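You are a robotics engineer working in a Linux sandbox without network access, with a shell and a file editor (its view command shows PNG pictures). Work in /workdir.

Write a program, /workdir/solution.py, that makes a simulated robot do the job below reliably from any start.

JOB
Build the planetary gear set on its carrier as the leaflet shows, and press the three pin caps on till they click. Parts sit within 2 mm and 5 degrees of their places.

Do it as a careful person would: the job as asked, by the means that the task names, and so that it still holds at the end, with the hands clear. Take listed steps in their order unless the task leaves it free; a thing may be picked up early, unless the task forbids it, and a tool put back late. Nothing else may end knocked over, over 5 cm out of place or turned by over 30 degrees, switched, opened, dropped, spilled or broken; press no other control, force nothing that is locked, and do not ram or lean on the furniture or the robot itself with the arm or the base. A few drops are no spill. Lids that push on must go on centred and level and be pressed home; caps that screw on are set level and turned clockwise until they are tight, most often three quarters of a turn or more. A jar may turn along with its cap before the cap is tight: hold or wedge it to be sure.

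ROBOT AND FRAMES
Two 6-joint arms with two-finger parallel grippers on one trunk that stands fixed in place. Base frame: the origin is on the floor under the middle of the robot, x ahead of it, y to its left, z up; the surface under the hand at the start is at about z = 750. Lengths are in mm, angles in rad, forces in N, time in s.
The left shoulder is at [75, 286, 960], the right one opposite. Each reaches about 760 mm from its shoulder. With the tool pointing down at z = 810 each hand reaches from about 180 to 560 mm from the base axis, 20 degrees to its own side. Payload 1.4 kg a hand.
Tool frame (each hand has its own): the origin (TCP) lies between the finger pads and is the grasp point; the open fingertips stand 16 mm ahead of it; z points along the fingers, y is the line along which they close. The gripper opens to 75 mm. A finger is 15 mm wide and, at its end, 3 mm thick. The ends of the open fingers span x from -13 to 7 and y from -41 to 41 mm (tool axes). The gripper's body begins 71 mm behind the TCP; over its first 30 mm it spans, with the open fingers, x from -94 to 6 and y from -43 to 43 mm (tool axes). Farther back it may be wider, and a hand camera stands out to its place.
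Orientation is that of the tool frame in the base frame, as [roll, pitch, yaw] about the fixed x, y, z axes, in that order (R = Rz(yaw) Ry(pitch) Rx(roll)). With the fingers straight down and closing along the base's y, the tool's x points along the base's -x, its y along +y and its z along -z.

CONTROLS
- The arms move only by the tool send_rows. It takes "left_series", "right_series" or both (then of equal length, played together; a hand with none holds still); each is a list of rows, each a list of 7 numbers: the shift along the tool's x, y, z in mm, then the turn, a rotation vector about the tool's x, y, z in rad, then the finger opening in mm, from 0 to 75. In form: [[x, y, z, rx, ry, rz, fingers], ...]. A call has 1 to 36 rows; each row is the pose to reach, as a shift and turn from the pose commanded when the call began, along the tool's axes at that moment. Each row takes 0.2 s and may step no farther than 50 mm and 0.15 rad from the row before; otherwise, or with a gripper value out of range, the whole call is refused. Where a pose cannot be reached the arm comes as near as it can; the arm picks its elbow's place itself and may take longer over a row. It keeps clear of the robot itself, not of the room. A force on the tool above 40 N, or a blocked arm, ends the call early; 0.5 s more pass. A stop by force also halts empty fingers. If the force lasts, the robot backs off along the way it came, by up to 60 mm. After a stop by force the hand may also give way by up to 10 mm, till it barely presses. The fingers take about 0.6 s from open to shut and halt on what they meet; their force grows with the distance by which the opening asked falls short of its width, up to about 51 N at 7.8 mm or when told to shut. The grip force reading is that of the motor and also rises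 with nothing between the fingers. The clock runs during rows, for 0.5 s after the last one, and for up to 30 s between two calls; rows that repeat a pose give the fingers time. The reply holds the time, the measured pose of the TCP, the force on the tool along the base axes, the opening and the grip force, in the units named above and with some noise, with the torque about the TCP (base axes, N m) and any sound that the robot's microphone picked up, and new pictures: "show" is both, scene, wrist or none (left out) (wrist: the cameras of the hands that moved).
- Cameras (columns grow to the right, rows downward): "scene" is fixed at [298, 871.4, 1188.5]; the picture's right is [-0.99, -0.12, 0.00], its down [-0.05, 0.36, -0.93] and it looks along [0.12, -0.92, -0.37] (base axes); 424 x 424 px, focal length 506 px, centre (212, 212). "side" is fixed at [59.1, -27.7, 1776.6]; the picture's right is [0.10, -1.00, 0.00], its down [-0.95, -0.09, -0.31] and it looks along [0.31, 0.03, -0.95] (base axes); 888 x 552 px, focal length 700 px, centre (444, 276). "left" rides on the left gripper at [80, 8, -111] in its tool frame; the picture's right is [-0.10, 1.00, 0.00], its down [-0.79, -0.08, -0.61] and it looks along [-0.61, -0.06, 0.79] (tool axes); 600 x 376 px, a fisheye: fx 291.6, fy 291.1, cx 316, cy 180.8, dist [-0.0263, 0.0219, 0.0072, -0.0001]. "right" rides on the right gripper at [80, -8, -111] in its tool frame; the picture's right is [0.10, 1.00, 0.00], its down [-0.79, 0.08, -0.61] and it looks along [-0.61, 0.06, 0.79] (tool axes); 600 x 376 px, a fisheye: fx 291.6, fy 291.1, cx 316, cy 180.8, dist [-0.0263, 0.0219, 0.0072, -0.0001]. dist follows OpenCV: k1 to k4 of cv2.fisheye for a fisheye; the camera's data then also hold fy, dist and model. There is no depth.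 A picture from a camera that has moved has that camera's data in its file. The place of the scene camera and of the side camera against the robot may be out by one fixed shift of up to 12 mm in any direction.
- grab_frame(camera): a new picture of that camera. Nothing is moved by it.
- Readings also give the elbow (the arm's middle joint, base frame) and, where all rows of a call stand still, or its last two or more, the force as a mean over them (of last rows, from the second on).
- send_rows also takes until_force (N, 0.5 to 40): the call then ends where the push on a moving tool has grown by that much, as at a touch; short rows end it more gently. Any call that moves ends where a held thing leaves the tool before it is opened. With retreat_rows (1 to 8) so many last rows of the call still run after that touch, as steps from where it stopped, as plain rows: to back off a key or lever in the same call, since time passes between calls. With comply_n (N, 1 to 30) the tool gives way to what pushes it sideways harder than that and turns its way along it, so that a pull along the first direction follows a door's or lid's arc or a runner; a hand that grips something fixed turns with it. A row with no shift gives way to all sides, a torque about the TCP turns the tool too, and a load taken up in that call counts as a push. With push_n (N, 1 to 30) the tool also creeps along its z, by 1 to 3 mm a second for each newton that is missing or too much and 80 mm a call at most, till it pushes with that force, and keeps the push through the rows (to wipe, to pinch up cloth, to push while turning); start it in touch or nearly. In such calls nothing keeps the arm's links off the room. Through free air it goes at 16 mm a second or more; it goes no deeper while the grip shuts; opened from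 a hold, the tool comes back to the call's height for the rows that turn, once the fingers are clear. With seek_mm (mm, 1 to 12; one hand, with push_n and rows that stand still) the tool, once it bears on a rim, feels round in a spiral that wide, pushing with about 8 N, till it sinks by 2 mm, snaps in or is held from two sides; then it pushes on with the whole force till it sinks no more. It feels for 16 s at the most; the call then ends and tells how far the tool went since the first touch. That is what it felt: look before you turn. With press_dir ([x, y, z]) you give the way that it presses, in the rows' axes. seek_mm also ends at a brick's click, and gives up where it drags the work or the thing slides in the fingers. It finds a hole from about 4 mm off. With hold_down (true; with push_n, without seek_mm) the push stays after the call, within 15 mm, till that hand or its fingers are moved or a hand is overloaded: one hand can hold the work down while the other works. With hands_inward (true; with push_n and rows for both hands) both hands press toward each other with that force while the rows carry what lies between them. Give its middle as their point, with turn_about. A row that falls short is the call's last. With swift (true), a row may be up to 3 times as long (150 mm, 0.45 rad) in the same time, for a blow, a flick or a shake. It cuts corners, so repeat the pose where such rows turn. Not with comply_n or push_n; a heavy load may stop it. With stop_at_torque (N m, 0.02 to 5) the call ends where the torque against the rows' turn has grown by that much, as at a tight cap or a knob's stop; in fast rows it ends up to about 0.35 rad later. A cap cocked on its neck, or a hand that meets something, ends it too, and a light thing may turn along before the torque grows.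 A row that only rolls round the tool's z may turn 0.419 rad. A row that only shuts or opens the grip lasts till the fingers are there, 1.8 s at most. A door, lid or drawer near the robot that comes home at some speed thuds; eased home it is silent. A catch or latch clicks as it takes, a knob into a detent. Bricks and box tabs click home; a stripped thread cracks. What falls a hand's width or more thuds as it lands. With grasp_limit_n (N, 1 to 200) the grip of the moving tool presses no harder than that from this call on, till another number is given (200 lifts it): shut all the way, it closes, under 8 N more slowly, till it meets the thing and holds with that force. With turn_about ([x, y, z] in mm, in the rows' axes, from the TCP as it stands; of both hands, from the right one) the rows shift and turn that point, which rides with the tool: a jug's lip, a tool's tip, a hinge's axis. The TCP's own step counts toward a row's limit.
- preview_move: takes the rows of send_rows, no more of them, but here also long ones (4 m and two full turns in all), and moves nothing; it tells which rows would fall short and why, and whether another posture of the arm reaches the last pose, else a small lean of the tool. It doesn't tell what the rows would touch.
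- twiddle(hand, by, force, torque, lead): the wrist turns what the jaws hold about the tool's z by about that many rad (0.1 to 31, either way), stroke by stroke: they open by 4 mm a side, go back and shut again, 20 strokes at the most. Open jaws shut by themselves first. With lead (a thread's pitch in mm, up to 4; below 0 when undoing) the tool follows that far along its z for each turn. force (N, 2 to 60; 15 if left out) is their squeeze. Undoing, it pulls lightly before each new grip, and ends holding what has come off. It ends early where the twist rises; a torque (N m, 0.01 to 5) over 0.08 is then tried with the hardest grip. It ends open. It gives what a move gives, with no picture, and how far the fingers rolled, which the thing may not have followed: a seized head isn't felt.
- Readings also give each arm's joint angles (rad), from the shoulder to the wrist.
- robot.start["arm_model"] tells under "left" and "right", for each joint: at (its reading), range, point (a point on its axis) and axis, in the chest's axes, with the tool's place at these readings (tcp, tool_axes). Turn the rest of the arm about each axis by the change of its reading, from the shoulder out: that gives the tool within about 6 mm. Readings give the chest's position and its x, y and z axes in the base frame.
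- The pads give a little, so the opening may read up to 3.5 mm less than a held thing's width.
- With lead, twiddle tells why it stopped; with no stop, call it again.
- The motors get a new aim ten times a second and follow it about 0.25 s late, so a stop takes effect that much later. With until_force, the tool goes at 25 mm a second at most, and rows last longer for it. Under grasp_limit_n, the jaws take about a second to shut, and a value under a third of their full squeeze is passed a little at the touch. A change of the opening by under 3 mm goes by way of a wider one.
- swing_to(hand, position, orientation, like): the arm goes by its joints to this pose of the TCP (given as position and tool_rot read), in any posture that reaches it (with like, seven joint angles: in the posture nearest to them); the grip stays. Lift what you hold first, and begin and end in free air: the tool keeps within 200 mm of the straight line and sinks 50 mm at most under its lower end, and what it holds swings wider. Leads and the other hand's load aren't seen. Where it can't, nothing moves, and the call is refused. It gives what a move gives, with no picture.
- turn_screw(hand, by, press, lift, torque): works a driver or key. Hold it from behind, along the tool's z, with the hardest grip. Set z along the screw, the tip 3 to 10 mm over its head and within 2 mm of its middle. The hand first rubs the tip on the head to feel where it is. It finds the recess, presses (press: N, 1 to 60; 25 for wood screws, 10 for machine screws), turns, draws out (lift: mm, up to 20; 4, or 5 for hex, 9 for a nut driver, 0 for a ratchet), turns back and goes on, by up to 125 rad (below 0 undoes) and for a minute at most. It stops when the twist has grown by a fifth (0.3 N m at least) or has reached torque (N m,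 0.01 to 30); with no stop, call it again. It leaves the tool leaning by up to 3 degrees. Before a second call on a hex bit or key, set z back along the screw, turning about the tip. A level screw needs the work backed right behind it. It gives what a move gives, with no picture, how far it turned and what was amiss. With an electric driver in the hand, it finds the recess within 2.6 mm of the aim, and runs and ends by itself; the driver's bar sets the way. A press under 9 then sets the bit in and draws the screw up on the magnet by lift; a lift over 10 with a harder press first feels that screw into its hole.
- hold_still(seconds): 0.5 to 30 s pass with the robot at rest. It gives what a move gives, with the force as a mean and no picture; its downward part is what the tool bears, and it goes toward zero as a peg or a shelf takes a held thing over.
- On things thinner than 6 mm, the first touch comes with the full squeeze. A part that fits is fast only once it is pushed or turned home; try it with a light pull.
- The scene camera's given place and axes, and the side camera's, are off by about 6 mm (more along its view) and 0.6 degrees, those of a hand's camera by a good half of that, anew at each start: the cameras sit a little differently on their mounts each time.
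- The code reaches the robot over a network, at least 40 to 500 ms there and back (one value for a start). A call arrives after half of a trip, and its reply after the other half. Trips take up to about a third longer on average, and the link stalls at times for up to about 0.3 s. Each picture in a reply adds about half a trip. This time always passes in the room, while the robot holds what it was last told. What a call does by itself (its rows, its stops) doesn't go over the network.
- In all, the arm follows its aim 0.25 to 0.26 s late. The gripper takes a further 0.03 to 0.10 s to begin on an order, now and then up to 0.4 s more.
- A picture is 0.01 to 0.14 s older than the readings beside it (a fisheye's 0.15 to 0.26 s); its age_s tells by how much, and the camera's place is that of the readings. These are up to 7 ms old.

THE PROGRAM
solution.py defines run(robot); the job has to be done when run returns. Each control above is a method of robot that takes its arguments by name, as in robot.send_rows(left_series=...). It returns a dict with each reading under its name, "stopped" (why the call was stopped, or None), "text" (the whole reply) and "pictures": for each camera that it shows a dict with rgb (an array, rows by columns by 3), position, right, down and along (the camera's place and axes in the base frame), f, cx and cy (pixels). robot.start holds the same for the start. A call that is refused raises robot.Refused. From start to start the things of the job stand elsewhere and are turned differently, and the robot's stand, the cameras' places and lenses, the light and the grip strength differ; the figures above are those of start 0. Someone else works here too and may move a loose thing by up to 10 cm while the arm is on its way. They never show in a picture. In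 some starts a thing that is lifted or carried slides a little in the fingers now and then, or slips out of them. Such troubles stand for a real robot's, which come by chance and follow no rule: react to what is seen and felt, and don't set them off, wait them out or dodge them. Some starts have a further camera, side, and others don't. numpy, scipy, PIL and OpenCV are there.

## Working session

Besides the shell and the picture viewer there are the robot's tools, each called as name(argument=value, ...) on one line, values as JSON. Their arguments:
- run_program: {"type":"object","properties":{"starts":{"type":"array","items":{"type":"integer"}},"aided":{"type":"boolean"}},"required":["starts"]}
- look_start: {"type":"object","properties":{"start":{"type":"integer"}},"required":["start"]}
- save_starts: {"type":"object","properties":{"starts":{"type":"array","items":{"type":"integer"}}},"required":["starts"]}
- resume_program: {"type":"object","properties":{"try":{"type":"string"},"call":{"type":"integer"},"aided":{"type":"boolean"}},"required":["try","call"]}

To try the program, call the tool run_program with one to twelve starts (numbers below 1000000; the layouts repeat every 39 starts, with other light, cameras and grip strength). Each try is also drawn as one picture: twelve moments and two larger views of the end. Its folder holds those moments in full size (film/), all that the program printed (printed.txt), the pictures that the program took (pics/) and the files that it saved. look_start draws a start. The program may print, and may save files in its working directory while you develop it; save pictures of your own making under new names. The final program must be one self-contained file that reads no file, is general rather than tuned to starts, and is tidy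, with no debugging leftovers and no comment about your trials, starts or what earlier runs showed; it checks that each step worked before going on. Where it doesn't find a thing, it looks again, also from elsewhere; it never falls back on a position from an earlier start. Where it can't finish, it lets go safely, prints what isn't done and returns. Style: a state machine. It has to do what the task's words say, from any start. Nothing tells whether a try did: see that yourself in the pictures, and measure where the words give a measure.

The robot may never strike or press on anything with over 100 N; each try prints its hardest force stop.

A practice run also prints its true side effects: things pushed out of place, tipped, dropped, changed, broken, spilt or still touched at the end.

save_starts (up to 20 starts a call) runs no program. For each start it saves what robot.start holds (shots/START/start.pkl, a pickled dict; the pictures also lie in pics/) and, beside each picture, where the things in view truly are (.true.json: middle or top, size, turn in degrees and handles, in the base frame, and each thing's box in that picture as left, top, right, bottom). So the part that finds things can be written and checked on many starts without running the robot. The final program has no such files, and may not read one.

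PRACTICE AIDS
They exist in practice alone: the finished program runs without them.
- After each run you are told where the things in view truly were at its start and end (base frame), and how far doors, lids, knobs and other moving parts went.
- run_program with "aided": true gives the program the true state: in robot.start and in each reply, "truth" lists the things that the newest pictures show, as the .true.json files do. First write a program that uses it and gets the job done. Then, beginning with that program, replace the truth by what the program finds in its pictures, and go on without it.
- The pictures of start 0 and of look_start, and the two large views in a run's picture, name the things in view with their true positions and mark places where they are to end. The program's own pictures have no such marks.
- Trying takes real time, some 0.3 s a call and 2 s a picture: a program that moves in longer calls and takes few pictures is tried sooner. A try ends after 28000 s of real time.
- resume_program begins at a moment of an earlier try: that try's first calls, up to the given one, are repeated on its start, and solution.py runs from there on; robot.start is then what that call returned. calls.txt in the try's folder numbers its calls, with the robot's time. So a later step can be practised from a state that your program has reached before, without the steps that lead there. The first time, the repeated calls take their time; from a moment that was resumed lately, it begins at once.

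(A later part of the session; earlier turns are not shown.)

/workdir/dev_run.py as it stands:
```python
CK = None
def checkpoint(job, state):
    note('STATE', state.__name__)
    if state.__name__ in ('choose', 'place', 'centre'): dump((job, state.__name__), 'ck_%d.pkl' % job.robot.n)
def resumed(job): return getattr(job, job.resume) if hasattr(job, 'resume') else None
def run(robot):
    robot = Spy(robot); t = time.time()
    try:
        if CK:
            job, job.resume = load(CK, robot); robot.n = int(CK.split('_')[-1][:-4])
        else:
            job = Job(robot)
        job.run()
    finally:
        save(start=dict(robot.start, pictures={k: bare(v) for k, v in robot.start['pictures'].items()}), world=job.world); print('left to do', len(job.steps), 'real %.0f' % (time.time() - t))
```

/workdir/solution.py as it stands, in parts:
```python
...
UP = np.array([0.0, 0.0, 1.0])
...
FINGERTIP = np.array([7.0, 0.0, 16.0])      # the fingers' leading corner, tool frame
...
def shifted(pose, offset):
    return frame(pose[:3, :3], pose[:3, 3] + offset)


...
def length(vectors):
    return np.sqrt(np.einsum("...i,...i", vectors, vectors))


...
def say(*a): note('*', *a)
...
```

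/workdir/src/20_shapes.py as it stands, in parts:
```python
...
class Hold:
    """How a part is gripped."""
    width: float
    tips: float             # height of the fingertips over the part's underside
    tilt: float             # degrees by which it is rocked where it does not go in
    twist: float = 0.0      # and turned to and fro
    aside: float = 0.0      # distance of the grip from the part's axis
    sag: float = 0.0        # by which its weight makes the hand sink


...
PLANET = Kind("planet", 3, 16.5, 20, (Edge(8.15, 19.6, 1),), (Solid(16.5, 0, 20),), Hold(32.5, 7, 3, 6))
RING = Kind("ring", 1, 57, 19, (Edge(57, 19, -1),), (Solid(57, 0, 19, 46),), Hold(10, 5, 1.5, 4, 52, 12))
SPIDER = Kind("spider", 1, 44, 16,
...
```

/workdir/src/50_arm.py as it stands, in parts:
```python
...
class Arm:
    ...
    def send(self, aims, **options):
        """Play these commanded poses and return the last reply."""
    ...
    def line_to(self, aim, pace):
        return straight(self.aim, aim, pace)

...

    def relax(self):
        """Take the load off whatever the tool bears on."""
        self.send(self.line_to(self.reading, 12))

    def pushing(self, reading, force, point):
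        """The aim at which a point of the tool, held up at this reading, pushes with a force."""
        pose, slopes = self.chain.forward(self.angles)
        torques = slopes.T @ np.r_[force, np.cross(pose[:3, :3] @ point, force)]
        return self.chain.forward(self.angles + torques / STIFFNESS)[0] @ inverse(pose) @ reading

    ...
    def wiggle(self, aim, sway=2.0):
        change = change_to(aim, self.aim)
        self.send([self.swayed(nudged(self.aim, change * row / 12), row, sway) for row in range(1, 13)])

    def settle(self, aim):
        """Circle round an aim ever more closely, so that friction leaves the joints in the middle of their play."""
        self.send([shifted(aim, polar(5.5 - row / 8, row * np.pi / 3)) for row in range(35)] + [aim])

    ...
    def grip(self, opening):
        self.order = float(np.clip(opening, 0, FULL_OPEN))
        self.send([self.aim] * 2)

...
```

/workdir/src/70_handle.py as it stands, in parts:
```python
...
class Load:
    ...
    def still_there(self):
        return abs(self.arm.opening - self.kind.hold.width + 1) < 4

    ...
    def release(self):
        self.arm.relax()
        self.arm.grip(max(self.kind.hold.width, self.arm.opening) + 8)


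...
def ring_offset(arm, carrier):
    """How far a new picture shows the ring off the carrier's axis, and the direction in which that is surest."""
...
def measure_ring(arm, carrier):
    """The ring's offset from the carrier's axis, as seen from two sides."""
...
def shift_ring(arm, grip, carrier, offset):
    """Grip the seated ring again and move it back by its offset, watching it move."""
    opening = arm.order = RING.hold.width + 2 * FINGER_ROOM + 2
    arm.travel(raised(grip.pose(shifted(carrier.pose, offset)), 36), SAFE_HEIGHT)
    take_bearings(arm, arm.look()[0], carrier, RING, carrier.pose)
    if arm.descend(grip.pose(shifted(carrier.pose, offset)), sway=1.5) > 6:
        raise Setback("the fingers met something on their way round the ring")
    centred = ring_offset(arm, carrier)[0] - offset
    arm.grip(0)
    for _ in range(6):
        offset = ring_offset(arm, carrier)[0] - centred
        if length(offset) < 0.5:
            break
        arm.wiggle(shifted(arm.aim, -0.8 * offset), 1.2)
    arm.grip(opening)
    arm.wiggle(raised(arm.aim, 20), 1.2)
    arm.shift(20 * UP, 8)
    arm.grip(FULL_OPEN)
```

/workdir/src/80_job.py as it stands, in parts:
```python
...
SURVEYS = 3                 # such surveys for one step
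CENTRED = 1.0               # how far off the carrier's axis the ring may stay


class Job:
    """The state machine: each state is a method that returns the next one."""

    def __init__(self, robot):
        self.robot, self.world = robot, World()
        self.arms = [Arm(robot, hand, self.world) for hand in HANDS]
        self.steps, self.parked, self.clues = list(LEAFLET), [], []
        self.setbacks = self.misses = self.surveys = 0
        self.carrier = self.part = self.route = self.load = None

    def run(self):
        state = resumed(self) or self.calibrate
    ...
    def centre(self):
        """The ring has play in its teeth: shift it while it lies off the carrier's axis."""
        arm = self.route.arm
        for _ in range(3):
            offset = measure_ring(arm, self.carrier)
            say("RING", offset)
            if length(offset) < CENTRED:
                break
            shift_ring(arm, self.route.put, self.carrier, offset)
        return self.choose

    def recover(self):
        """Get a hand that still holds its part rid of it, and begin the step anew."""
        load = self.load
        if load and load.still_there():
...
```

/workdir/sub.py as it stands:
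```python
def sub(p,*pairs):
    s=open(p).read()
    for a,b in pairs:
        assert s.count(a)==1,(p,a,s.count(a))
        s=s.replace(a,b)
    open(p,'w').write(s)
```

```bash
cd /workdir; sed -n 14,45p runs/023_start225/notes.txt | cut -c1-200; grep '\* X' runs/023_start225/notes.txt
```

```text
574 gauge [ 1.55 -0.51 -0.24] [ 0.11 -0.16 -0.02] 0.60 0.74
576 STATE place
579 held -0.1:0.75 -0.4:0.86 -3.6:0.28 -6.6:0.09 [-0.25  0.23] [-0.51 -0.69  0.04]
579 carrier [0.99 0.22 1.13] [-0.1   0.37 -0.18] 0.54 0.39
580 descend [-9.71  2.54  3.34] [ 0.77  2.52 -0.01] lead [ 2.91 -0.76 -1.61] lag 1.6 [-0.9  0.  -3.8]
581 descend [-3.21 -0.76 -0.86] [ 0.24  1.29 -0.05] lead [0.96 0.23 0.  ] lag 0.0 [ 3.8 -2.5 -4.6]
582 held -0.2:0.71 -0.5:0.92 -3.4:0.28 -7.1:0.06 [-0.25  0.18] [-0.54 -0.64  0.02]
582 carrier [1.03 1.26 0.1 ] [-0.03  0.04  0.13] 0.51 0.39
583 descend [-1.82  0.66 25.99] [ 0.2   0.69 -0.2 ] lead [ 0.55 -0.2   0.  ] lag 0.0 [-0.4 -0.3 -4.2]
584 descend [ 1.48 -0.14 24.49] [-0.27 -0.31 -0.2 ] lead [-1.48  0.14 -5.5 ] lag 5.5 [ 2.8 -1.9 -0.9]
585 descend [ 0.28 -0.84 23.09] [-0.32 -0.01 -0.25] lead [-9.06  3.62 -9.94] lag 10.2 [-1.9  1.  -1.7]
585 *   blocked at 20.1 [ 0.13 -1.11]
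586 rock [ 0.08  0.06 14.79] [-0.12  0.23 -0.85] lead [-8.    2.49 -2.06] [ 2.3 -0.5 -3.6]
587 descend [ 0.78 -0.14  6.59] [-0.29 -0.06 -0.41] lead [-0.78  0.14 -0.86] lag 0.9 [-1.7  1.4 -3.9]
588 descend [ 0.88 -0.54  3.59] [-0.21 -0.08 -0.35] lead [-0.88  0.54 -4.45] lag 4.4 [-0.7  0.6 -4.1]
589 descend [0.98 0.06 2.49] [-0.23 -0.49 -0.16] lead [-7.38  2.05 -6.85] lag 6.9 [ 1.3 -1.3 -0.9]
590 descend [1.08 0.26 2.39] [-0.14 -0.3  -0.19] lead [-8.67  2.26 -9.21] lag 9.3 [ 1.4 -1.  -0.2]
591 descend [0.88 0.16 1.99] [-0.14 -0.3  -0.19] lead [-10.16   2.93 -10.85] lag 11.1 [ 0.7 -1.2 -0.4]
591 *   lowered to -1.0 [ 0.86  0.12 -1.02] [ 0.7 -1.2 -0.4]
594 STATE check
596 carrier [-0.56  0.03 -0.79] [ 0.3  -0.06 -0.15] 0.48 0.41
596 seated? ring base 0.48 0.8:0.49 0.94
596 STATE centre
599 carrier [1.26 1.01 0.59] [ 0.5  -0.49  0.15] 0.40 0.48
599 ring off [0.96 0.39] 0.90 0.41 [ 0.29 -0.96  0.  ]
602 carrier [0.83 0.74 1.27] [ 0.9  -0.48  0.3 ] 0.50 0.48
602 ring off [1.53 0.89] 0.84 0.40 [-0.97 -0.26  0.  ]
602 * X first [1.51 0.6  0.  ]
605 carrier [ 0.16 -0.19  0.81] [ 0.67 -0.27 -0.16] 0.47 0.47
606 descend [ 8.84 -0.92 44.5 ] [-0.76 -3.    0.13] lead [-2.65  0.28  0.  ] lag 0.0 [-1.3  0.3  0.9]
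607 descend [ 3.94 -1.02 38.6 ] [-0.13 -1.47  0.02] lead [-1.18  0.31 -1.1 ] lag 1.1 [ 1.1 -0.6  0.4]
608 descend [-0.06 -0.12 29.5 ] [ 0.23 -0.15 -0.06] lead [0.02 0.04 0.  ] lag 0.0 [-5.7  3.6  0. ]
602 * X first [1.51 0.6  0.  ]
616 * X gripped [-0.75 -0.98 -0.  ]
618 * X asked [0.75 0.98 0.  ] reading moved [0.01 0.01 0.15] lead [ 0.16 -0.03  0.02] left [-0.21 -0.87 -0.  ]
620 * X asked [0.21 0.87 0.  ] reading moved [-0.03 -0.01  0.18] lead [ 0.39  0.85 -0.17] left [ 0.03 -1.06 -0.  ]
622 * X asked [-0.03  1.06  0.  ] reading moved [0.43 0.95 0.06] lead [-0.07  0.96 -0.22] left [-0.06 -1.06 -0.  ]
624 * X asked [0.06 1.06 0.  ] reading moved [0.45 0.64 0.12] lead [-0.45  1.38 -0.34] left [-0.15 -0.81 -0.  ]
627 * X opened [-0.23 -0.83 -0.  ]
634 * X RESULT variant 0 target [0.54 0.84 0.  ] got [1.01 0.17 0.  ] err [ 0.47 -0.67  0.  ]
646 * X gripped [ 1.38  0.11 -0.  ]
648 * X asked [-1.38 -0.11  0.  ] reading moved [-0.09 -0.11 -0.03] lead [-1.61 -0.3  -0.17] left [ 1.49  0.01 -0.  ]
650 * X asked [-1.49 -0.01  0.  ] reading moved [-0.4   0.01  0.26] lead [-2.69 -0.32 -0.42] left [ 1.63 -0.31 -0.  ]
652 * X asked [-1.63  0.31  0.  ] reading moved [0.05 0.01 0.02] lead [-4.37 -0.02 -0.44] left [ 1.66 -0.37 -0.  ]
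654 * X asked [-1.66  0.37  0.  ] reading moved [-0.06 -0.26  0.02] lead [-5.97  0.61 -0.46] left [ 1.55 -0.55 -0.  ]
657 * X opened [ 1.39  0.14 -0.  ]
664 * X RESULT variant 1 target [-0.97 -0.26  0.  ] got [ 0.6  -0.51  0.  ] err [ 1.57 -0.25  0.  ]
676 * X gripped [ 0.38 -1.07 -0.  ]
678 * X asked [-0.38  1.07  0.  ] reading moved [-0.5   0.75 -0.  ] lead [-0.59 -0.62  0.08] left [ 0.38 -1.01 -0.  ]
680 * X asked [-0.38  1.01  0.  ] reading moved [ 0.27  0.53 -0.05] lead [-1.24 -0.14  0.13] left [ 0.42 -0.93 -0.  ]
682 * X asked [-0.42  0.93  0.  ] reading moved [-0.15 -0.05 -0.14] lead [-1.51  0.84  0.26] left [ 0.31 -0.92 -0.  ]
684 * X asked [-0.31  0.92  0.  ] reading moved [0.04 0.37 0.1 ] lead [-1.86  1.4   0.16] left [ 0.15 -0.63 -0.  ]
687 * X opened [ 0.02 -0.43 -0.  ]
694 * X RESULT variant 0 target [ 0.89 -0.46  0.  ] got [ 0.59 -0.59  0.  ] err [-0.29 -0.13  0.  ]
706 * X gripped [ 1.07 -2.25 -0.  ]
708 * X asked [-1.07  2.25  0.  ] reading moved [-0.25  0.35  0.19] lead [-1.32  1.11  0.14] left [ 0.79 -2.28 -0.  ]
710 * X asked [-0.79  2.28  0.  ] reading moved [0.39 0.44 0.1 ] lead [-2.5   2.94  0.04] left [ 0.83 -2.19 -0.  ]
712 * X asked [-0.83  2.19  0.  ] reading moved [-0.03  0.8   0.02] lead [-3.3   4.33  0.02] left [ 0.98 -2.23 -0.  ]
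714 * X asked [-0.98  2.23  0.  ] reading moved [-0.1   0.38  0.32] lead [-4.18  6.18 -0.3 ] left [ 0.99 -2.22 -0.  ]
717 * X opened [ 2.41 -1.64  0.  ]
724 * X RESULT variant 1 target [-0.34  0.94  0.  ] got [ 0.89 -0.06  0.  ] err [ 1.23 -1.    0.  ]
735 * X gripped [ 0.54  0.33 -0.  ]
737 * X asked [-0.54 -0.33  0.  ] reading moved [-0.12 -0.18  0.01] lead [-0.54 -0.59 -0.02] left [ 0.59  0.24 -0.  ]
739 * X asked [-0.59 -0.24  0.  ] reading moved [-0.12 -0.06 -0.05] lead [-1.01 -0.77  0.03] left [ 0.68  0.13 -0.  ]
741 * X asked [-0.68 -0.13  0.  ] reading moved [-0.31 -0.86  0.25] lead [-1.39 -0.03 -0.22] left [ 0.31  0.29 -0.  ]
744 * X opened [ 0.03  0.34 -0.  ]
751 * X RESULT variant 0 target [-0.39 -0.92  0.  ] got [ 0.57 -0.58  0.  ] err [0.96 0.35 0.  ]
763 * X gripped [ 0.14 -1.52 -0.  ]
765 * X asked [-0.14  1.52  0.  ] reading moved [ 0.36  0.45 -0.01] lead [-0.97 -0.12 -0.16] left [-0.01 -1.43 -0.  ]
767 * X asked [0.01 1.43 0.  ] reading moved [-0.42  0.4   0.39] lead [-0.55  0.9  -0.55] left [ 0.17 -1.59 -0.  ]
769 * X asked [-0.17  1.59  0.  ] reading moved [ 0.44  0.24 -0.09] lead [-1.16  2.25 -0.46] left [ 0.14 -1.4  -0.  ]
771 * X asked [-0.14  1.4   0.  ] reading moved [0.   0.33 0.15] lead [-1.3   3.33 -0.61] left [ 0.33 -1.37  0.  ]
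774 * X opened [ 1.42  0.46 -0.  ]
781 * X RESULT variant 1 target [0.91 0.42 0.  ] got [1.98 1.17 0.  ] err [1.08 0.75 0.  ]
793 * X gripped [ 3.51  0.29 -0.  ]
795 * X asked [-3.51 -0.29  0.  ] reading moved [-1.68 -0.88  0.02] lead [-2.05  0.13  0.14] left [ 2.46  0.32 -0.  ]
797 * X asked [-2.46 -0.32  0.  ] reading moved [-0.44 -0.23  0.36] lead [-4.08  0.05 -0.21] left [ 2.05 -0.26  0.  ]
799 * X asked [-2.05  0.26 -0.  ] reading moved [-0.6  -0.46  0.06] lead [-5.53  0.78 -0.27] left [ 1.97 -0.47  0.  ]
801 * X asked [-1.97  0.47 -0.  ] reading moved [-0.42  0.26  0.13] lead [-7.08  0.99 -0.4 ] left [ 1.86 -0.87  0.  ]
804 * X opened [ 3.22  0.98 -0.  ]
811 * X RESULT variant 0 target [-0.95  0.3   0.  ] got [0.7  0.19 0.  ] err [ 1.65 -0.11  0.  ]
823 * X gripped [ 0.66 -0.71 -0.  ]
825 * X asked [-0.66  0.71  0.  ] reading moved [0.07 0.15 0.08] lead [-0.99 -0.34  0.04] left [ 0.18 -0.57 -0.  ]
827 * X asked [-0.18  0.57  0.  ] reading moved [-0.33 -0.3   0.13] lead [-0.83  0.53 -0.09] left [ 0.57 -0.62 -0.  ]
829 * X asked [-0.57  0.62  0.  ] reading moved [0.09 0.3  0.12] lead [-1.49  0.84 -0.21] left [ 0.48 -0.56 -0.  ]
831 * X asked [-0.48  0.56  0.  ] reading moved [-0.06 -0.21 -0.07] lead [-1.92  1.6  -0.14] left [ 0.43 -0.42 -0.  ]
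834 * X opened [-0.07 -0.31 -0.  ]
841 * X RESULT variant 1 target [ 0.5  -0.87  0.  ] got [ 0.71 -0.75  0.  ] err [0.21 0.12 0.  ]
```

```bash
cd /workdir && python3 - <<'E'
from sub import sub
sub('src/20_shapes.py',
 ("    sag: float = 0.0        # by which its weight makes the hand sink\n", "    weight: float = 0.0     # where that is enough to make the hand sink\n\n    @property\n    def sag(self):\n        return 3.0 * self.weight\n"),
 ("Hold(10, 5, 1.5, 4, 52, 12)", "Hold(10, 5, 1.5, 4, 52, 4)"))
sub('src/50_arm.py',
 ('''    def relax(self):
        """Take the load off whatever the tool bears on."""
        self.send(self.line_to(self.reading, 12))
''', '''    def relax(self, weight=0.0, point=FINGERTIP):
        """Take the load off whatever the tool bears on, all but the weight of a part that it is about to let go."""
        level = self.reading
        self.send(self.line_to(self.pushing(level, -weight * UP, point), 12))
        self.aim = level
'''))
sub('src/70_handle.py',
 ('''        self.arm.relax()
        self.arm.grip(max(''', '''        self.arm.relax(self.kind.hold.weight * self.still_there(), self.held[:3, 3])
        self.arm.grip(max('''),
 ('''    for _ in range(6):
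        offset = ring_offset(arm, carrier)[0] - centred
        if length(offset) < 0.5:
            break
        arm.wiggle(shifted(arm.aim, -0.8 * offset), 1.2)
''', '''    for _ in range(3):
        offset = ring_offset(arm, carrier)[0] - centred
        if length(offset) < 0.5:
            break
        arm.settle(shifted(arm.aim, -offset))
'''))
sub('src/80_job.py',
 ("CENTRED = 1.0 ", "CENTRED = 1.3 "),
 ('''        arm = self.route.arm
        for _ in range(3):
            offset = measure_ring(arm, self.carrier)
            say("RING", offset)
            if length(offset) < CENTRED:
                break
            shift_ring(arm, self.route.put, self.carrier, offset)
        return self.choose
''', '''        arm = self.route.arm
        offset = measure_ring(arm, self.carrier)
        say("RING", offset)
        if length(offset) < CENTRED:
            return self.choose
        if self.shifts == SHIFTS:
            print(f"The ring stays {length(offset):.1f} mm off the carrier's axis")
            return self.choose
        self.shifts += 1
        shift_ring(arm, self.route.put, self.carrier, offset)
        return self.centre
'''),
 ("self.setbacks = self.misses = self.surveys = 0\n        self.carrier = self.part", "self.setbacks = self.misses = self.surveys = self.shifts = 0\n        self.carrier = self.part"),
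 ("\n\n\nclass Job:", "\nSHIFTS = 4                  # attempts to bring it there\n\n\nclass Job:"))
E
./build.sh dev_run.py; grep -n "CK = \|CK=" solution.py; python3 -c "
used=[0,2,9,11,40,41,42,48,49,51,52,54,56,60,65,69,*range(78,86),88,90,99,104,117,118,120,121,122,123,128,129,131,135,138,146,177,198,199,205,207,209,220,221,224,225,226,228,232]
import collections;c=collections.Counter(u%39 for u in used);print([(l,c[l]) for l in range(39)])"
```

```text
1850:CK = None
1854:CK = None
[(0, 3), (1, 3), (2, 3), (3, 4), (4, 3), (5, 2), (6, 2), (7, 1), (8, 0), (9, 2), (10, 3), (11, 2), (12, 4), (13, 1), (14, 2), (15, 1), (16, 0), (17, 1), (18, 1), (19, 0), (20, 0), (21, 4), (22, 0), (23, 0), (24, 0), (25, 1), (26, 3), (27, 0), (28, 0), (29, 2), (30, 2), (31, 1), (32, 0), (33, 1), (34, 0), (35, 0), (36, 0), (37, 1), (38, 0)]
```

run_program(starts=[242,250,253,254,256,257,258,261,262,266,268,269])

```text
start 242: the program ran to its end; ended at 1898 s after 742 calls; force stops 0; side effects: none; picture: runs/024_start242/film.png
truly, at the start (base frame, mm): pinion washer middle [469.0, -116.0, 751.0], turned -82.0 degrees; needle bearing middle [481.0, -56.0, 760.0], turned -97.0 degrees; planet pinion middle [357.0, -92.0, 760.0], turned -10.0 degrees; pinion washer middle [517.0, -69.0, 751.0], turned -89.0 degrees; needle bearing middle [645.0, -169.0, 760.0], turned -81.0 degrees; planet pinion middle [615.0, 106.0, 760.0], turned -28.0 degrees; pinion washer middle [494.0, -163.0, 751.0], turned -103.0 degrees; needle bearing middle [317.0, -207.0, 760.0], turned -77.0 degrees; planet pinion middle [346.0, 8.0, 760.0], turned -118.0 degrees; sun pinion middle [340.0, 78.0, 773.0], turned -103.0 degrees; ring gear middle [463.0, 248.0, 759.0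], turned 21.0 degrees; carrier spider middle [329.0, 342.0, 758.0], turned 89.0 degrees; pin cap middle [592.0, 37.0, 755.0], turned 45.0 degrees; pin cap middle [369.0, -158.0, 755.0], turned -28.0 degrees; pin cap middle [612.0, -266.0, 755.0], turned 177.0 degrees; planet carrier middle [495.0, 65.0, 786.0], turned -90.0 degrees
truly, at the end (base frame, mm): pinion washer middle [491.0, 32.0, 781.0], turned -60.0 degrees; needle bearing middle [468.0, 85.0, 792.0], turned -67.0 degrees; planet pinion middle [490.0, 32.0, 792.0], turned -60.0 degrees; pinion washer middle [469.0, 84.0, 781.0], turned -90.0 degrees; needle bearing middle [490.0, 32.0, 792.0], turned -48.0 degrees; planet pinion middle [468.0, 85.0, 792.0], turned -32.0 degrees; pinion washer middle [525.0, 78.0, 781.0], turned -2.0 degrees; needle bearing middle [525.0, 77.0, 792.0], turned -31.0 degrees; planet pinion middle [524.0, 77.0, 792.0], turned -58.0 degrees; sun pinion middle [495.0, 65.0, 805.0], turned -131.0 degrees; ring gear middle [494.0, 64.0, 789.0], turned -55.0 degrees; carrier spider middle [502.0, 68.0, 810.0], turned 23.0 degrees; pin cap middle [468.0, 84.0, 812.0], turned 54.0 degrees; pin cap middle [525.0, 77.0, 812.0], turned 42.0 degrees; pin cap middle [491.0, 32.0, 812.0], turned -123.0 degrees; red plug middle [360.0, -412.0, 758.0], turned 0.0 degrees
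Setback: the fingers did not close on the washer
Setback: stopped in row 8 (left hand): the held thing left the tool; the commanded pose is now the measured one
Setback: the fingers did not close on the planet
left to do 0 real 1979

start 250: the program ran to its end; ended at 1585 s after 659 calls; force stops 0; side effects: none; picture: runs/024_start250/film.png
truly, at the start (base frame, mm): pinion washer middle [497.0, -71.0, 751.0], turned -112.0 degrees; needle bearing middle [248.0, 142.0, 760.0], turned -56.0 degrees; planet pinion middle [510.0, 199.0, 760.0], turned 14.0 degrees; pinion washer middle [320.0, -79.0, 751.0], turned -66.0 degrees; needle bearing middle [289.0, -27.0, 760.0], turned -25.0 degrees; planet pinion middle [409.0, 169.0, 760.0], turned 22.0 degrees; pinion washer middle [321.0, -185.0, 751.0], turned -102.0 degrees; needle bearing middle [471.0, -184.0, 760.0], turned -87.0 degrees; planet pinion middle [414.0, -325.0, 760.0], turned -16.0 degrees; sun pinion middle [303.0, 172.0, 773.0], turned -167.0 degrees; ring gear middle [399.0, 288.0, 759.0], turned -10.0 degrees; carrier spider middle [263.0, 319.0, 758.0], turned 48.0 degrees; pin cap middle [502.0, -127.0, 755.0], turned -55.0 degrees; pin cap middle [431.0, -97.0, 755.0], turned 44.0 degrees; pin cap middle [348.0, 1.0, 755.0], turned 164.0 degrees; planet carrier middle [445.0, 65.0, 786.0], turned -90.0 degrees
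truly, at the end (base frame, mm): pinion washer middle [474.0, 82.0, 781.0], turned -62.0 degrees; planet pinion middle [473.0, 82.0, 792.0], turned 51.0 degrees; pinion washer middle [445.0, 33.0, 781.0], turned -56.0 degrees; needle bearing middle [416.0, 81.0, 792.0], turned 9.0 degrees; planet pinion middle [445.0, 32.0, 792.0], turned -48.0 degrees; needle bearing middle [473.0, 82.0, 792.0], turned -11.0 degrees; planet pinion middle [416.0, 81.0, 792.0], turned 144.0 degrees; sun pinion middle [445.0, 65.0, 805.0], turned 136.0 degrees; ring gear middle [444.0, 66.0, 789.0], turned -83.0 degrees; carrier spider middle [445.0, 57.0, 810.0], turned -90.0 degrees; pin cap middle [473.0, 82.0, 812.0], turned -44.0 degrees; pin cap middle [416.0, 81.0, 812.0], turned 65.0 degrees; pin cap middle [445.0, 32.0, 812.0], turned 134.0 degrees; red plug middle [310.0, -412.0, 758.0], turned 0.0 degrees; yellow plug middle [355.0, -412.0, 758.0], turned 0.0 degrees; blue plug middle [400.0, -412.0, 758.0], turned 0.0 degrees
Setback: the planet is no longer there
left to do 0 real 1654

start 253: the program ran to its end; ended at 2015 s after 765 calls; force stops 0; side effects: none; picture: runs/024_start253/film.png
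truly, at the start (base frame, mm): pinion washer middle [210.0, -50.0, 751.0], turned -107.0 degrees; needle bearing middle [488.0, -14.0, 760.0], turned -46.0 degrees; planet pinion middle [525.0, -152.0, 760.0], turned -78.0 degrees; pinion washer middle [376.0, -106.0, 751.0], turned -85.0 degrees; needle bearing middle [263.0, 5.0, 760.0], turned -74.0 degrees; planet pinion middle [490.0, -374.0, 760.0], turned 107.0 degrees; pinion washer middle [241.0, -130.0, 751.0], turned -92.0 degrees; needle bearing middle [403.0, -203.0, 760.0], turned -75.0 degrees; planet pinion middle [494.0, -227.0, 760.0], turned 102.0 degrees; sun pinion middle [499.0, 95.0, 773.0], turned 162.0 degrees; ring gear middle [435.0, 253.0, 759.0], turned 174.0 degrees; carrier spider middle [289.0, 292.0, 758.0], turned 81.0 degrees; pin cap middle [439.0, -161.0, 755.0], turned 65.0 degrees; pin cap middle [267.0, -210.0, 755.0], turned -140.0 degrees; pin cap middle [506.0, 37.0, 755.0], turned -164.0 degrees; planet carrier middle [395.0, 15.0, 786.0], turned -90.0 degrees
truly, at the end (base frame, mm): needle bearing middle [395.0, -18.0, 792.0], turned -14.0 degrees; planet pinion middle [423.0, 32.0, 792.0], turned -78.0 degrees; pinion washer middle [423.0, 31.0, 781.0], turned -79.0 degrees; needle bearing middle [423.0, 32.0, 792.0], turned -28.0 degrees; planet pinion middle [395.0, -17.0, 792.0], turned -154.0 degrees; pinion washer middle [396.0, -18.0, 781.0], turned -87.0 degrees; needle bearing middle [366.0, 31.0, 792.0], turned -34.0 degrees; planet pinion middle [367.0, 32.0, 792.0], turned 64.0 degrees; sun pinion middle [395.0, 15.0, 805.0], turned 123.0 degrees; ring gear middle [395.0, 16.0, 789.0], turned 108.0 degrees; carrier spider middle [402.0, 19.0, 810.0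], turned 30.0 degrees; pin cap middle [424.0, 32.0, 812.0], turned 75.0 degrees; pin cap middle [395.0, -18.0, 812.0], turned -100.0 degrees; pin cap middle [366.0, 31.0, 812.0], turned -164.0 degrees; yellow plug middle [305.0, -462.0, 758.0], turned 0.0 degrees; red plug middle [260.0, -462.0, 758.0], turned 0.0 degrees
Setback: the washer has slipped out
Setback: the planet does not go in
left to do 0 real 2232

start 254: the program ran to its end; ended at 1792 s after 691 calls; force stops 0; side effects: none; picture: runs/024_start254/film.png
truly, at the start (base frame, mm): pinion washer middle [279.0, 76.0, 751.0], turned -107.0 degrees; needle bearing middle [519.0, 5.0, 760.0], turned 6.0 degrees; planet pinion middle [335.0, 180.0, 760.0], turned -174.0 degrees; pinion washer middle [456.0, -94.0, 751.0], turned -57.0 degrees; needle bearing middle [230.0, -61.0, 760.0], turned -50.0 degrees; planet pinion middle [380.0, -258.0, 760.0], turned -100.0 degrees; pinion washer middle [486.0, -35.0, 751.0], turned -97.0 degrees; needle bearing middle [537.0, -74.0, 760.0], turned -102.0 degrees; planet pinion middle [527.0, -283.0, 760.0], turned 42.0 degrees; sun pinion middle [556.0, 148.0, 773.0], turned 48.0 degrees; ring gear middle [481.0, 289.0, 759.0], turned 111.0 degrees; carrier spider middle [345.0, 372.0, 758.0], turned 74.0 degrees; pin cap middle [434.0, -9.0, 755.0], turned 63.0 degrees; pin cap middle [267.0, -196.0, 755.0], turned -40.0 degrees; pin cap middle [488.0, -206.0, 755.0], turned 75.0 degrees; planet carrier middle [445.0, 115.0, 786.0], turned -90.0 degrees
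truly, at the end (base frame, mm): pinion washer middle [474.0, 131.0, 781.0], turned -79.0 degrees; needle bearing middle [473.0, 131.0, 792.0], turned 37.0 degrees; planet pinion middle [473.0, 131.0, 792.0], turned -135.0 degrees; pinion washer middle [416.0, 132.0, 781.0], turned -14.0 degrees; needle bearing middle [444.0, 82.0, 792.0], turned -39.0 degrees; planet pinion middle [444.0, 83.0, 792.0], turned -93.0 degrees; pinion washer middle [445.0, 82.0, 781.0], turned -107.0 degrees; needle bearing middle [417.0, 132.0, 792.0], turned -70.0 degrees; planet pinion middle [417.0, 132.0, 792.0], turned 101.0 degrees; sun pinion middle [445.0, 115.0, 805.0], turned 49.0 degrees; ring gear middle [443.0, 116.0, 789.0], turned 127.0 degrees; carrier spider middle [452.0, 119.0, 810.0], turned 29.0 degrees; pin cap middle [473.0, 131.0, 812.0], turned 121.0 degrees; pin cap middle [416.0, 132.0, 812.0], turned 0.0 degrees; pin cap middle [444.0, 82.0, 812.0], turned 154.0 degrees; red plug middle [310.0, -362.0, 758.0], turned 0.0 degrees
left to do 0 real 1779

start 256: the program ran to its end; ended at 1621 s after 696 calls; force stops 0; side effects: none; picture: runs/024_start256/film.png
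truly, at the start (base frame, mm): pinion washer middle [492.0, 19.0, 751.0], turned -110.0 degrees; needle bearing middle [274.0, -149.0, 760.0], turned 70.0 degrees; planet pinion middle [333.0, 134.0, 760.0], turned 42.0 degrees; pinion washer middle [454.0, -47.0, 751.0], turned -84.0 degrees; needle bearing middle [575.0, -119.0, 760.0], turned -26.0 degrees; planet pinion middle [326.0, -86.0, 760.0], turned 180.0 degrees; pinion washer middle [442.0, -121.0, 751.0], turned -112.0 degrees; needle bearing middle [472.0, -188.0, 760.0], turned -1.0 degrees; planet pinion middle [303.0, -222.0, 760.0], turned -139.0 degrees; sun pinion middle [299.0, 334.0, 773.0], turned 99.0 degrees; ring gear middle [504.0, 324.0, 759.0], turned -33.0 degrees; carrier spider middle [302.0, 223.0, 758.0], turned 103.0 degrees; pin cap middle [541.0, 162.0, 755.0], turned 22.0 degrees; pin cap middle [307.0, -1.0, 755.0], turned 131.0 degrees; pin cap middle [413.0, -5.0, 755.0], turned 28.0 degrees; planet carrier middle [445.0, 115.0, 786.0], turned -90.0 degrees
truly, at the end (base frame, mm): pinion washer middle [473.0, 132.0, 781.0], turned -68.0 degrees; needle bearing middle [473.0, 132.0, 792.0], turned 139.0 degrees; planet pinion middle [473.0, 133.0, 792.0], turned 61.0 degrees; pinion washer middle [445.0, 82.0, 781.0], turned -96.0 degrees; needle bearing middle [445.0, 83.0, 792.0], turned 1.0 degrees; planet pinion middle [417.0, 131.0, 792.0], turned -162.0 degrees; planet pinion middle [445.0, 83.0, 792.0], turned 175.0 degrees; sun pinion middle [445.0, 115.0, 805.0], turned 90.0 degrees; ring gear middle [444.0, 117.0, 789.0], turned -13.0 degrees; carrier spider middle [438.0, 119.0, 810.0], turned 151.0 degrees; pin cap middle [445.0, 82.0, 812.0], turned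 -39.0 degrees; pin cap middle [416.0, 132.0, 812.0], turned 152.0 degrees; pin cap middle [473.0, 132.0, 812.0], turned 89.0 degrees; red plug middle [310.0, -362.0, 758.0], turned 0.0 degrees; yellow plug middle [355.0, -362.0, 758.0], turned 0.0 degrees; blue plug middle [400.0, -362.0, 758.0], turned 0.0 degrees
Setback: the fingers did not close on the washer
Setback: stopped in row 7 (right hand): the held thing left the tool; the commanded pose is now the measured one
left to do 0 real 1652

start 257: the program ran to its end; ended at 1775 s after 676 calls; force stops 0; side effects: none; picture: runs/024_start257/film.png
truly, at the start (base frame, mm): pinion washer middle [340.0, -52.0, 751.0], turned -63.0 degrees; needle bearing middle [299.0, -311.0, 760.0], turned 106.0 degrees; planet pinion middle [529.0, -194.0, 760.0], turned 74.0 degrees; pinion washer middle [336.0, -111.0, 751.0], turned -96.0 degrees; needle bearing middle [459.0, -347.0, 760.0], turned 85.0 degrees; planet pinion middle [543.0, -129.0, 760.0], turned 103.0 degrees; pinion washer middle [337.0, -164.0, 751.0], turned -83.0 degrees; needle bearing middle [289.0, -158.0, 760.0], turned -117.0 degrees; planet pinion middle [424.0, -203.0, 760.0], turned 79.0 degrees; sun pinion middle [281.0, -90.0, 773.0], turned -152.0 degrees; ring gear middle [510.0, 205.0, 759.0], turned -133.0 degrees; carrier spider middle [290.0, 66.0, 758.0], turned -36.0 degrees; pin cap middle [523.0, -381.0, 755.0], turned -96.0 degrees; pin cap middle [240.0, -240.0, 755.0], turned -80.0 degrees; pin cap middle [484.0, -130.0, 755.0], turned 133.0 degrees; red plug middle [310.0, -462.0, 758.0], turned 0.0 degrees
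truly, at the end (base frame, mm): pinion washer middle [416.0, 31.0, 781.0], turned -52.0 degrees; needle bearing middle [416.0, 31.0, 792.0], turned 154.0 degrees; planet pinion middle [445.0, -18.0, 792.0], turned 150.0 degrees; pinion washer middle [474.0, 32.0, 781.0], turned -84.0 degrees; needle bearing middle [444.0, -18.0, 792.0], turned 151.0 degrees; planet pinion middle [416.0, 31.0, 792.0], turned 55.0 degrees; pinion washer middle [445.0, -18.0, 781.0], turned -51.0 degrees; needle bearing middle [473.0, 31.0, 792.0], turned -130.0 degrees; planet pinion middle [473.0, 31.0, 792.0], turned 102.0 degrees; sun pinion middle [445.0, 15.0, 805.0], turned -150.0 degrees; ring gear middle [445.0, 14.0, 789.0], turned 173.0 degrees; carrier spider middle [445.0, 7.0, 810.0], turned -90.0 degrees; pin cap middle [445.0, -18.0, 812.0], turned -12.0 degrees; pin cap middle [473.0, 31.0, 812.0], turned -120.0 degrees; pin cap middle [416.0, 31.0, 812.0], turned 83.0 degrees; red plug middle [310.0, -462.0, 758.0], turned 0.0 degrees
Setback: the planet has slipped out
Setback: the fingers did not close on the cap
left to do 0 real 1755

start 258: the program ran to its end; ended at 1551 s after 618 calls; force stops 0; side effects: none; picture: runs/024_start258/film.png
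truly, at the start (base frame, mm): pinion washer middle [272.0, 84.0, 751.0], turned -119.0 degrees; needle bearing middle [328.0, 106.0, 760.0], turned 7.0 degrees; planet pinion middle [452.0, -51.0, 760.0], turned 130.0 degrees; pinion washer middle [326.0, -16.0, 751.0], turned -99.0 degrees; needle bearing middle [603.0, 277.0, 760.0], turned 104.0 degrees; planet pinion middle [447.0, 61.0, 760.0], turned -164.0 degrees; pinion washer middle [375.0, -133.0, 751.0], turned -100.0 degrees; needle bearing middle [606.0, 130.0, 760.0], turned 39.0 degrees; planet pinion middle [268.0, -43.0, 760.0], turned -166.0 degrees; sun pinion middle [275.0, 139.0, 773.0], turned 11.0 degrees; ring gear middle [486.0, 381.0, 759.0], turned 29.0 degrees; carrier spider middle [336.0, 359.0, 758.0], turned 132.0 degrees; pin cap middle [320.0, 217.0, 755.0], turned -16.0 degrees; pin cap middle [278.0, -141.0, 755.0], turned 132.0 degrees; pin cap middle [418.0, -142.0, 755.0], turned -57.0 degrees; planet carrier middle [445.0, 165.0, 786.0], turned -90.0 degrees
truly, at the end (base frame, mm): pinion washer middle [476.0, 176.0, 781.0], turned -100.0 degrees; needle bearing middle [476.0, 176.0, 792.0], turned 9.0 degrees; planet pinion middle [475.0, 176.0, 792.0], turned 178.0 degrees; pinion washer middle [419.0, 186.0, 781.0], turned -89.0 degrees; needle bearing middle [419.0, 186.0, 792.0], turned 68.0 degrees; planet pinion middle [419.0, 185.0, 792.0], turned 179.0 degrees; pinion washer middle [439.0, 132.0, 781.0], turned -97.0 degrees; needle bearing middle [439.0, 132.0, 792.0], turned 68.0 degrees; planet pinion middle [439.0, 132.0, 792.0], turned 176.0 degrees; sun pinion middle [445.0, 165.0, 805.0], turned 50.0 degrees; ring gear middle [444.0, 164.0, 789.0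], turned 25.0 degrees; carrier spider middle [438.0, 170.0, 810.0], turned 140.0 degrees; pin cap middle [476.0, 176.0, 812.0], turned 3.0 degrees; pin cap middle [439.0, 132.0, 812.0], turned -84.0 degrees; pin cap middle [420.0, 186.0, 812.0], turned -19.0 degrees; red plug middle [310.0, -312.0, 758.0], turned 0.0 degrees
Setback: the cap is no longer there
left to do 0 real 1590

start 261: the program ran to its end; ended at 1902 s after 746 calls; force stops 0; side effects: none; picture: runs/024_start261/film.png
truly, at the start (base frame, mm): pinion washer middle [382.0, -139.0, 751.0], turned -63.0 degrees; needle bearing middle [488.0, -204.0, 760.0], turned -116.0 degrees; planet pinion middle [387.0, -315.0, 760.0], turned 81.0 degrees; pinion washer middle [375.0, -80.0, 751.0], turned -126.0 degrees; needle bearing middle [472.0, -245.0, 760.0], turned 106.0 degrees; planet pinion middle [536.0, -304.0, 760.0], turned -172.0 degrees; pinion washer middle [443.0, -288.0, 751.0], turned -76.0 degrees; needle bearing middle [583.0, -59.0, 760.0], turned 0.0 degrees; planet pinion middle [586.0, -183.0, 760.0], turned -28.0 degrees; sun pinion middle [313.0, 6.0, 773.0], turned -147.0 degrees; ring gear middle [432.0, 168.0, 759.0], turned -160.0 degrees; carrier spider middle [454.0, 313.0, 758.0], turned 117.0 degrees; pin cap middle [648.0, 15.0, 755.0], turned -149.0 degrees; pin cap middle [643.0, -31.0, 755.0], turned -82.0 degrees; pin cap middle [526.0, -180.0, 755.0], turned -105.0 degrees; red plug middle [360.0, -462.0, 758.0], turned 0.0 degrees
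truly, at the end (base frame, mm): pinion washer middle [525.0, 28.0, 781.0], turned -10.0 degrees; needle bearing middle [525.0, 28.0, 792.0], turned -84.0 degrees; planet pinion middle [524.0, 28.0, 792.0], turned 129.0 degrees; pinion washer middle [491.0, -18.0, 781.0], turned -86.0 degrees; needle bearing middle [468.0, 34.0, 792.0], turned 148.0 degrees; planet pinion middle [492.0, -18.0, 792.0], turned -91.0 degrees; pinion washer middle [468.0, 34.0, 781.0], turned -12.0 degrees; needle bearing middle [491.0, -18.0, 792.0], turned 4.0 degrees; planet pinion middle [468.0, 33.0, 792.0], turned 31.0 degrees; sun pinion middle [495.0, 14.0, 805.0], turned -140.0 degrees; ring gear middle [494.0, 15.0, 789.0], turned 147.0 degrees; carrier spider middle [488.0, 19.0, 810.0], turned 144.0 degrees; pin cap middle [468.0, 34.0, 812.0], turned -91.0 degrees; pin cap middle [491.0, -18.0, 812.0], turned 6.0 degrees; pin cap middle [525.0, 28.0, 812.0], turned -95.0 degrees; red plug middle [360.0, -462.0, 758.0], turned 0.0 degrees
Setback: the fingers did not close on the washer
left to do 0 real 1939

start 262: the program ran to its end; ended at 2655 s after 955 calls; force stops 0; side effects: none; picture: runs/024_start262/film.png
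truly, at the start (base frame, mm): pinion washer middle [374.0, -21.0, 751.0], turned -112.0 degrees; needle bearing middle [602.0, 99.0, 760.0], turned -126.0 degrees; planet pinion middle [627.0, -60.0, 760.0], turned -168.0 degrees; pinion washer middle [498.0, -69.0, 751.0], turned -104.0 degrees; needle bearing middle [462.0, -184.0, 760.0], turned 104.0 degrees; planet pinion middle [366.0, -189.0, 760.0], turned 171.0 degrees; pinion washer middle [510.0, -232.0, 751.0], turned -115.0 degrees; needle bearing middle [589.0, -180.0, 760.0], turned -133.0 degrees; planet pinion middle [398.0, 52.0, 760.0], turned 126.0 degrees; sun pinion middle [379.0, 305.0, 773.0], turned -69.0 degrees; ring gear middle [554.0, 233.0, 759.0], turned -63.0 degrees; carrier spider middle [327.0, 190.0, 758.0], turned 178.0 degrees; pin cap middle [506.0, -287.0, 755.0], turned -51.0 degrees; pin cap middle [460.0, -314.0, 755.0], turned -56.0 degrees; pin cap middle [591.0, 6.0, 755.0], turned 67.0 degrees; red plug middle [360.0, -412.0, 758.0], turned 0.0 degrees
truly, at the end (base frame, mm): pinion washer middle [523.0, 81.0, 781.0], turned -70.0 degrees; needle bearing middle [494.0, 32.0, 792.0], turned -120.0 degrees; planet pinion middle [494.0, 33.0, 792.0], turned 168.0 degrees; pinion washer middle [495.0, 32.0, 781.0], turned 101.0 degrees; needle bearing middle [466.0, 81.0, 792.0], turned 165.0 degrees; planet pinion middle [466.0, 81.0, 792.0], turned -139.0 degrees; pinion washer middle [466.0, 82.0, 781.0], turned -61.0 degrees; needle bearing middle [523.0, 82.0, 792.0], turned -56.0 degrees; planet pinion middle [522.0, 82.0, 792.0], turned 175.0 degrees; sun pinion middle [495.0, 65.0, 805.0], turned -127.0 degrees; ring gear middle [497.0, 66.0, 789.0],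 turned -50.0 degrees; carrier spider middle [502.0, 69.0, 810.0], turned 30.0 degrees; pin cap middle [494.0, 32.0, 812.0], turned 37.0 degrees; pin cap middle [466.0, 82.0, 812.0], turned 14.0 degrees; pin cap middle [523.0, 82.0, 812.0], turned 58.0 degrees; red plug middle [360.0, -412.0, 758.0], turned 0.0 degrees
Setback: the fingers did not close on the washer
Setback: the planet does not go in
Setback: the ring cannot be measured
left to do 0 real 2894

start 266: the program ran to its end; ended at 1967 s after 745 calls; force stops 0; side effects: none; picture: runs/024_start266/film.png
truly, at the start (base frame, mm): pinion washer middle [534.0, -55.0, 751.0], turned -81.0 degrees; needle bearing middle [665.0, 167.0, 760.0], turned -86.0 degrees; planet pinion middle [617.0, 220.0, 760.0], turned 126.0 degrees; pinion washer middle [344.0, -20.0, 751.0], turned -108.0 degrees; needle bearing middle [671.0, 119.0, 760.0], turned -175.0 degrees; planet pinion middle [361.0, 65.0, 760.0], turned 46.0 degrees; pinion washer middle [493.0, -159.0, 751.0], turned -88.0 degrees; needle bearing middle [628.0, -97.0, 760.0], turned -134.0 degrees; planet pinion middle [624.0, -206.0, 760.0], turned 46.0 degrees; sun pinion middle [426.0, 171.0, 773.0], turned -175.0 degrees; ring gear middle [630.0, 347.0, 759.0], turned -12.0 degrees; carrier spider middle [455.0, 259.0, 758.0], turned -1.0 degrees; pin cap middle [554.0, -293.0, 755.0], turned -135.0 degrees; pin cap middle [433.0, -72.0, 755.0], turned 92.0 degrees; pin cap middle [433.0, -135.0, 755.0], turned 30.0 degrees; red plug middle [410.0, -362.0, 758.0], turned 0.0 degrees
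truly, at the end (base frame, mm): needle bearing middle [518.0, 135.0, 792.0], turned -128.0 degrees; planet pinion middle [541.0, 83.0, 792.0], turned 41.0 degrees; pinion washer middle [575.0, 129.0, 781.0], turned -34.0 degrees; needle bearing middle [541.0, 83.0, 792.0], turned -180.0 degrees; planet pinion middle [575.0, 129.0, 792.0], turned 116.0 degrees; pinion washer middle [518.0, 135.0, 781.0], turned -1.0 degrees; needle bearing middle [574.0, 129.0, 792.0], turned -39.0 degrees; planet pinion middle [518.0, 135.0, 792.0], turned 90.0 degrees; sun pinion middle [545.0, 115.0, 805.0], turned -172.0 degrees; ring gear middle [544.0, 116.0, 789.0], turned -8.0 degrees; carrier spider middle [552.0, 119.0, 810.0], turned 24.0 degrees; pin cap middle [541.0, 82.0, 812.0], turned -106.0 degrees; pin cap middle [518.0, 135.0, 812.0], turned 102.0 degrees; pin cap middle [575.0, 129.0, 812.0], turned 100.0 degrees; red plug middle [410.0, -362.0, 758.0], turned 0.0 degrees; yellow plug middle [455.0, -362.0, 758.0], turned 0.0 degrees
Setback: the fingers did not close on the washer
left to do 0 real 1937

start 268: the program ran to its end; ended at 2204 s after 809 calls; force stops 2, the hardest at 40 N; side effects: none; picture: runs/024_start268/film.png
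truly, at the start (base frame, mm): pinion washer middle [325.0, 93.0, 751.0], turned -57.0 degrees; needle bearing middle [638.0, -122.0, 760.0], turned -112.0 degrees; planet pinion middle [392.0, 95.0, 760.0], turned -50.0 degrees; pinion washer middle [300.0, -51.0, 751.0], turned -109.0 degrees; needle bearing middle [593.0, 189.0, 760.0], turned -61.0 degrees; planet pinion middle [338.0, -188.0, 760.0], turned -111.0 degrees; pinion washer middle [538.0, -105.0, 751.0], turned -121.0 degrees; needle bearing middle [596.0, -77.0, 760.0], turned -179.0 degrees; planet pinion middle [518.0, 10.0, 760.0], turned 13.0 degrees; sun pinion middle [381.0, 165.0, 773.0], turned 176.0 degrees; ring gear middle [526.0, 354.0, 759.0], turned -61.0 degrees; carrier spider middle [388.0, 292.0, 758.0], turned 17.0 degrees; pin cap middle [436.0, -202.0, 755.0], turned -148.0 degrees; pin cap middle [609.0, -11.0, 755.0], turned -22.0 degrees; pin cap middle [349.0, 39.0, 755.0], turned 84.0 degrees; planet carrier middle [495.0, 115.0, 786.0], turned -90.0 degrees
truly, at the end (base frame, mm): pinion washer middle [497.0, 82.0, 781.0], turned -55.0 degrees; needle bearing middle [466.0, 130.0, 792.0], turned -47.0 degrees; planet pinion middle [524.0, 132.0, 792.0], turned 16.0 degrees; pinion washer middle [523.0, 133.0, 781.0], turned -68.0 degrees; needle bearing middle [497.0, 82.0, 792.0], turned -36.0 degrees; planet pinion middle [498.0, 82.0, 792.0], turned -115.0 degrees; pinion washer middle [466.0, 130.0, 781.0], turned -70.0 degrees; needle bearing middle [523.0, 133.0, 792.0], turned -86.0 degrees; planet pinion middle [466.0, 129.0, 792.0], turned 24.0 degrees; sun pinion middle [495.0, 115.0, 805.0], turned 162.0 degrees; ring gear middle [496.0, 116.0, 789.0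], turned -50.0 degrees; carrier spider middle [502.0, 119.0, 810.0], turned 33.0 degrees; pin cap middle [466.0, 130.0, 812.0], turned -89.0 degrees; pin cap middle [497.0, 82.0, 812.0], turned 17.0 degrees; pin cap middle [523.0, 133.0, 812.0], turned 144.0 degrees; red plug middle [360.0, -362.0, 758.0], turned 0.0 degrees
Setback: the washer is no longer there
Setback: the bearing is no longer there
Setback: stopped in row 2 (right hand): the force on the tool passed its limit at 40 N (the readings are from after the stop); the commanded pose is now the measured one
Setback: stopped in row 1 (right hand): the force on the tool passed its limit at 40 N (the readings are from after the stop); the commanded pose is now the measured one
Setback: stopped in row 8 (left hand): the held thing left the tool; the commanded pose is now the measured one
left to do 0 real 2376

start 269: the program ran to its end; ended at 1833 s after 744 calls; force stops 0; side effects: none; picture: runs/024_start269/film.png
truly, at the start (base frame, mm): pinion washer middle [383.0, -88.0, 751.0], turned -118.0 degrees; needle bearing middle [386.0, -5.0, 760.0], turned -120.0 degrees; planet pinion middle [406.0, 128.0, 760.0], turned -114.0 degrees; pinion washer middle [492.0, -184.0, 751.0], turned -126.0 degrees; needle bearing middle [620.0, -10.0, 760.0], turned 33.0 degrees; planet pinion middle [343.0, -305.0, 760.0], turned 83.0 degrees; pinion washer middle [492.0, -260.0, 751.0], turned -56.0 degrees; needle bearing middle [507.0, -117.0, 760.0], turned 40.0 degrees; planet pinion middle [346.0, -225.0, 760.0], turned -55.0 degrees; sun pinion middle [308.0, 84.0, 773.0], turned -9.0 degrees; ring gear middle [571.0, 193.0, 759.0], turned 135.0 degrees; carrier spider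 middle [325.0, 248.0, 758.0], turned 15.0 degrees; pin cap middle [647.0, -56.0, 755.0], turned -35.0 degrees; pin cap middle [330.0, -172.0, 755.0], turned 158.0 degrees; pin cap middle [368.0, -132.0, 755.0], turned 24.0 degrees; planet carrier middle [495.0, 15.0, 786.0], turned -90.0 degrees
truly, at the end (base frame, mm): pinion washer middle [524.0, 31.0, 781.0], turned -120.0 degrees; needle bearing middle [524.0, 31.0, 792.0], turned -123.0 degrees; planet pinion middle [523.0, 31.0, 792.0], turned -126.0 degrees; pinion washer middle [467.0, 33.0, 781.0], turned -158.0 degrees; needle bearing middle [494.0, -17.0, 792.0], turned 54.0 degrees; planet pinion middle [467.0, 32.0, 792.0], turned 158.0 degrees; pinion washer middle [494.0, -17.0, 781.0], turned 16.0 degrees; needle bearing middle [467.0, 33.0, 792.0], turned 41.0 degrees; planet pinion middle [495.0, -17.0, 792.0], turned 20.0 degrees; sun pinion middle [495.0, 15.0, 805.0], turned 0.0 degrees; ring gear middle [496.0, 16.0, 789.0], turned 154.0 degrees; carrier spider middle [502.0, 19.0, 810.0], turned 28.0 degrees; pin cap middle [494.0, -18.0, 812.0], turned 25.0 degrees; pin cap middle [524.0, 31.0, 812.0], turned 137.0 degrees; pin cap middle [467.0, 33.0, 812.0], turned 45.0 degrees; red plug middle [360.0, -462.0, 758.0], turned 0.0 degrees
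The ring stays 1.3 mm off the carrier's axis
left to do 0 real 2092
```

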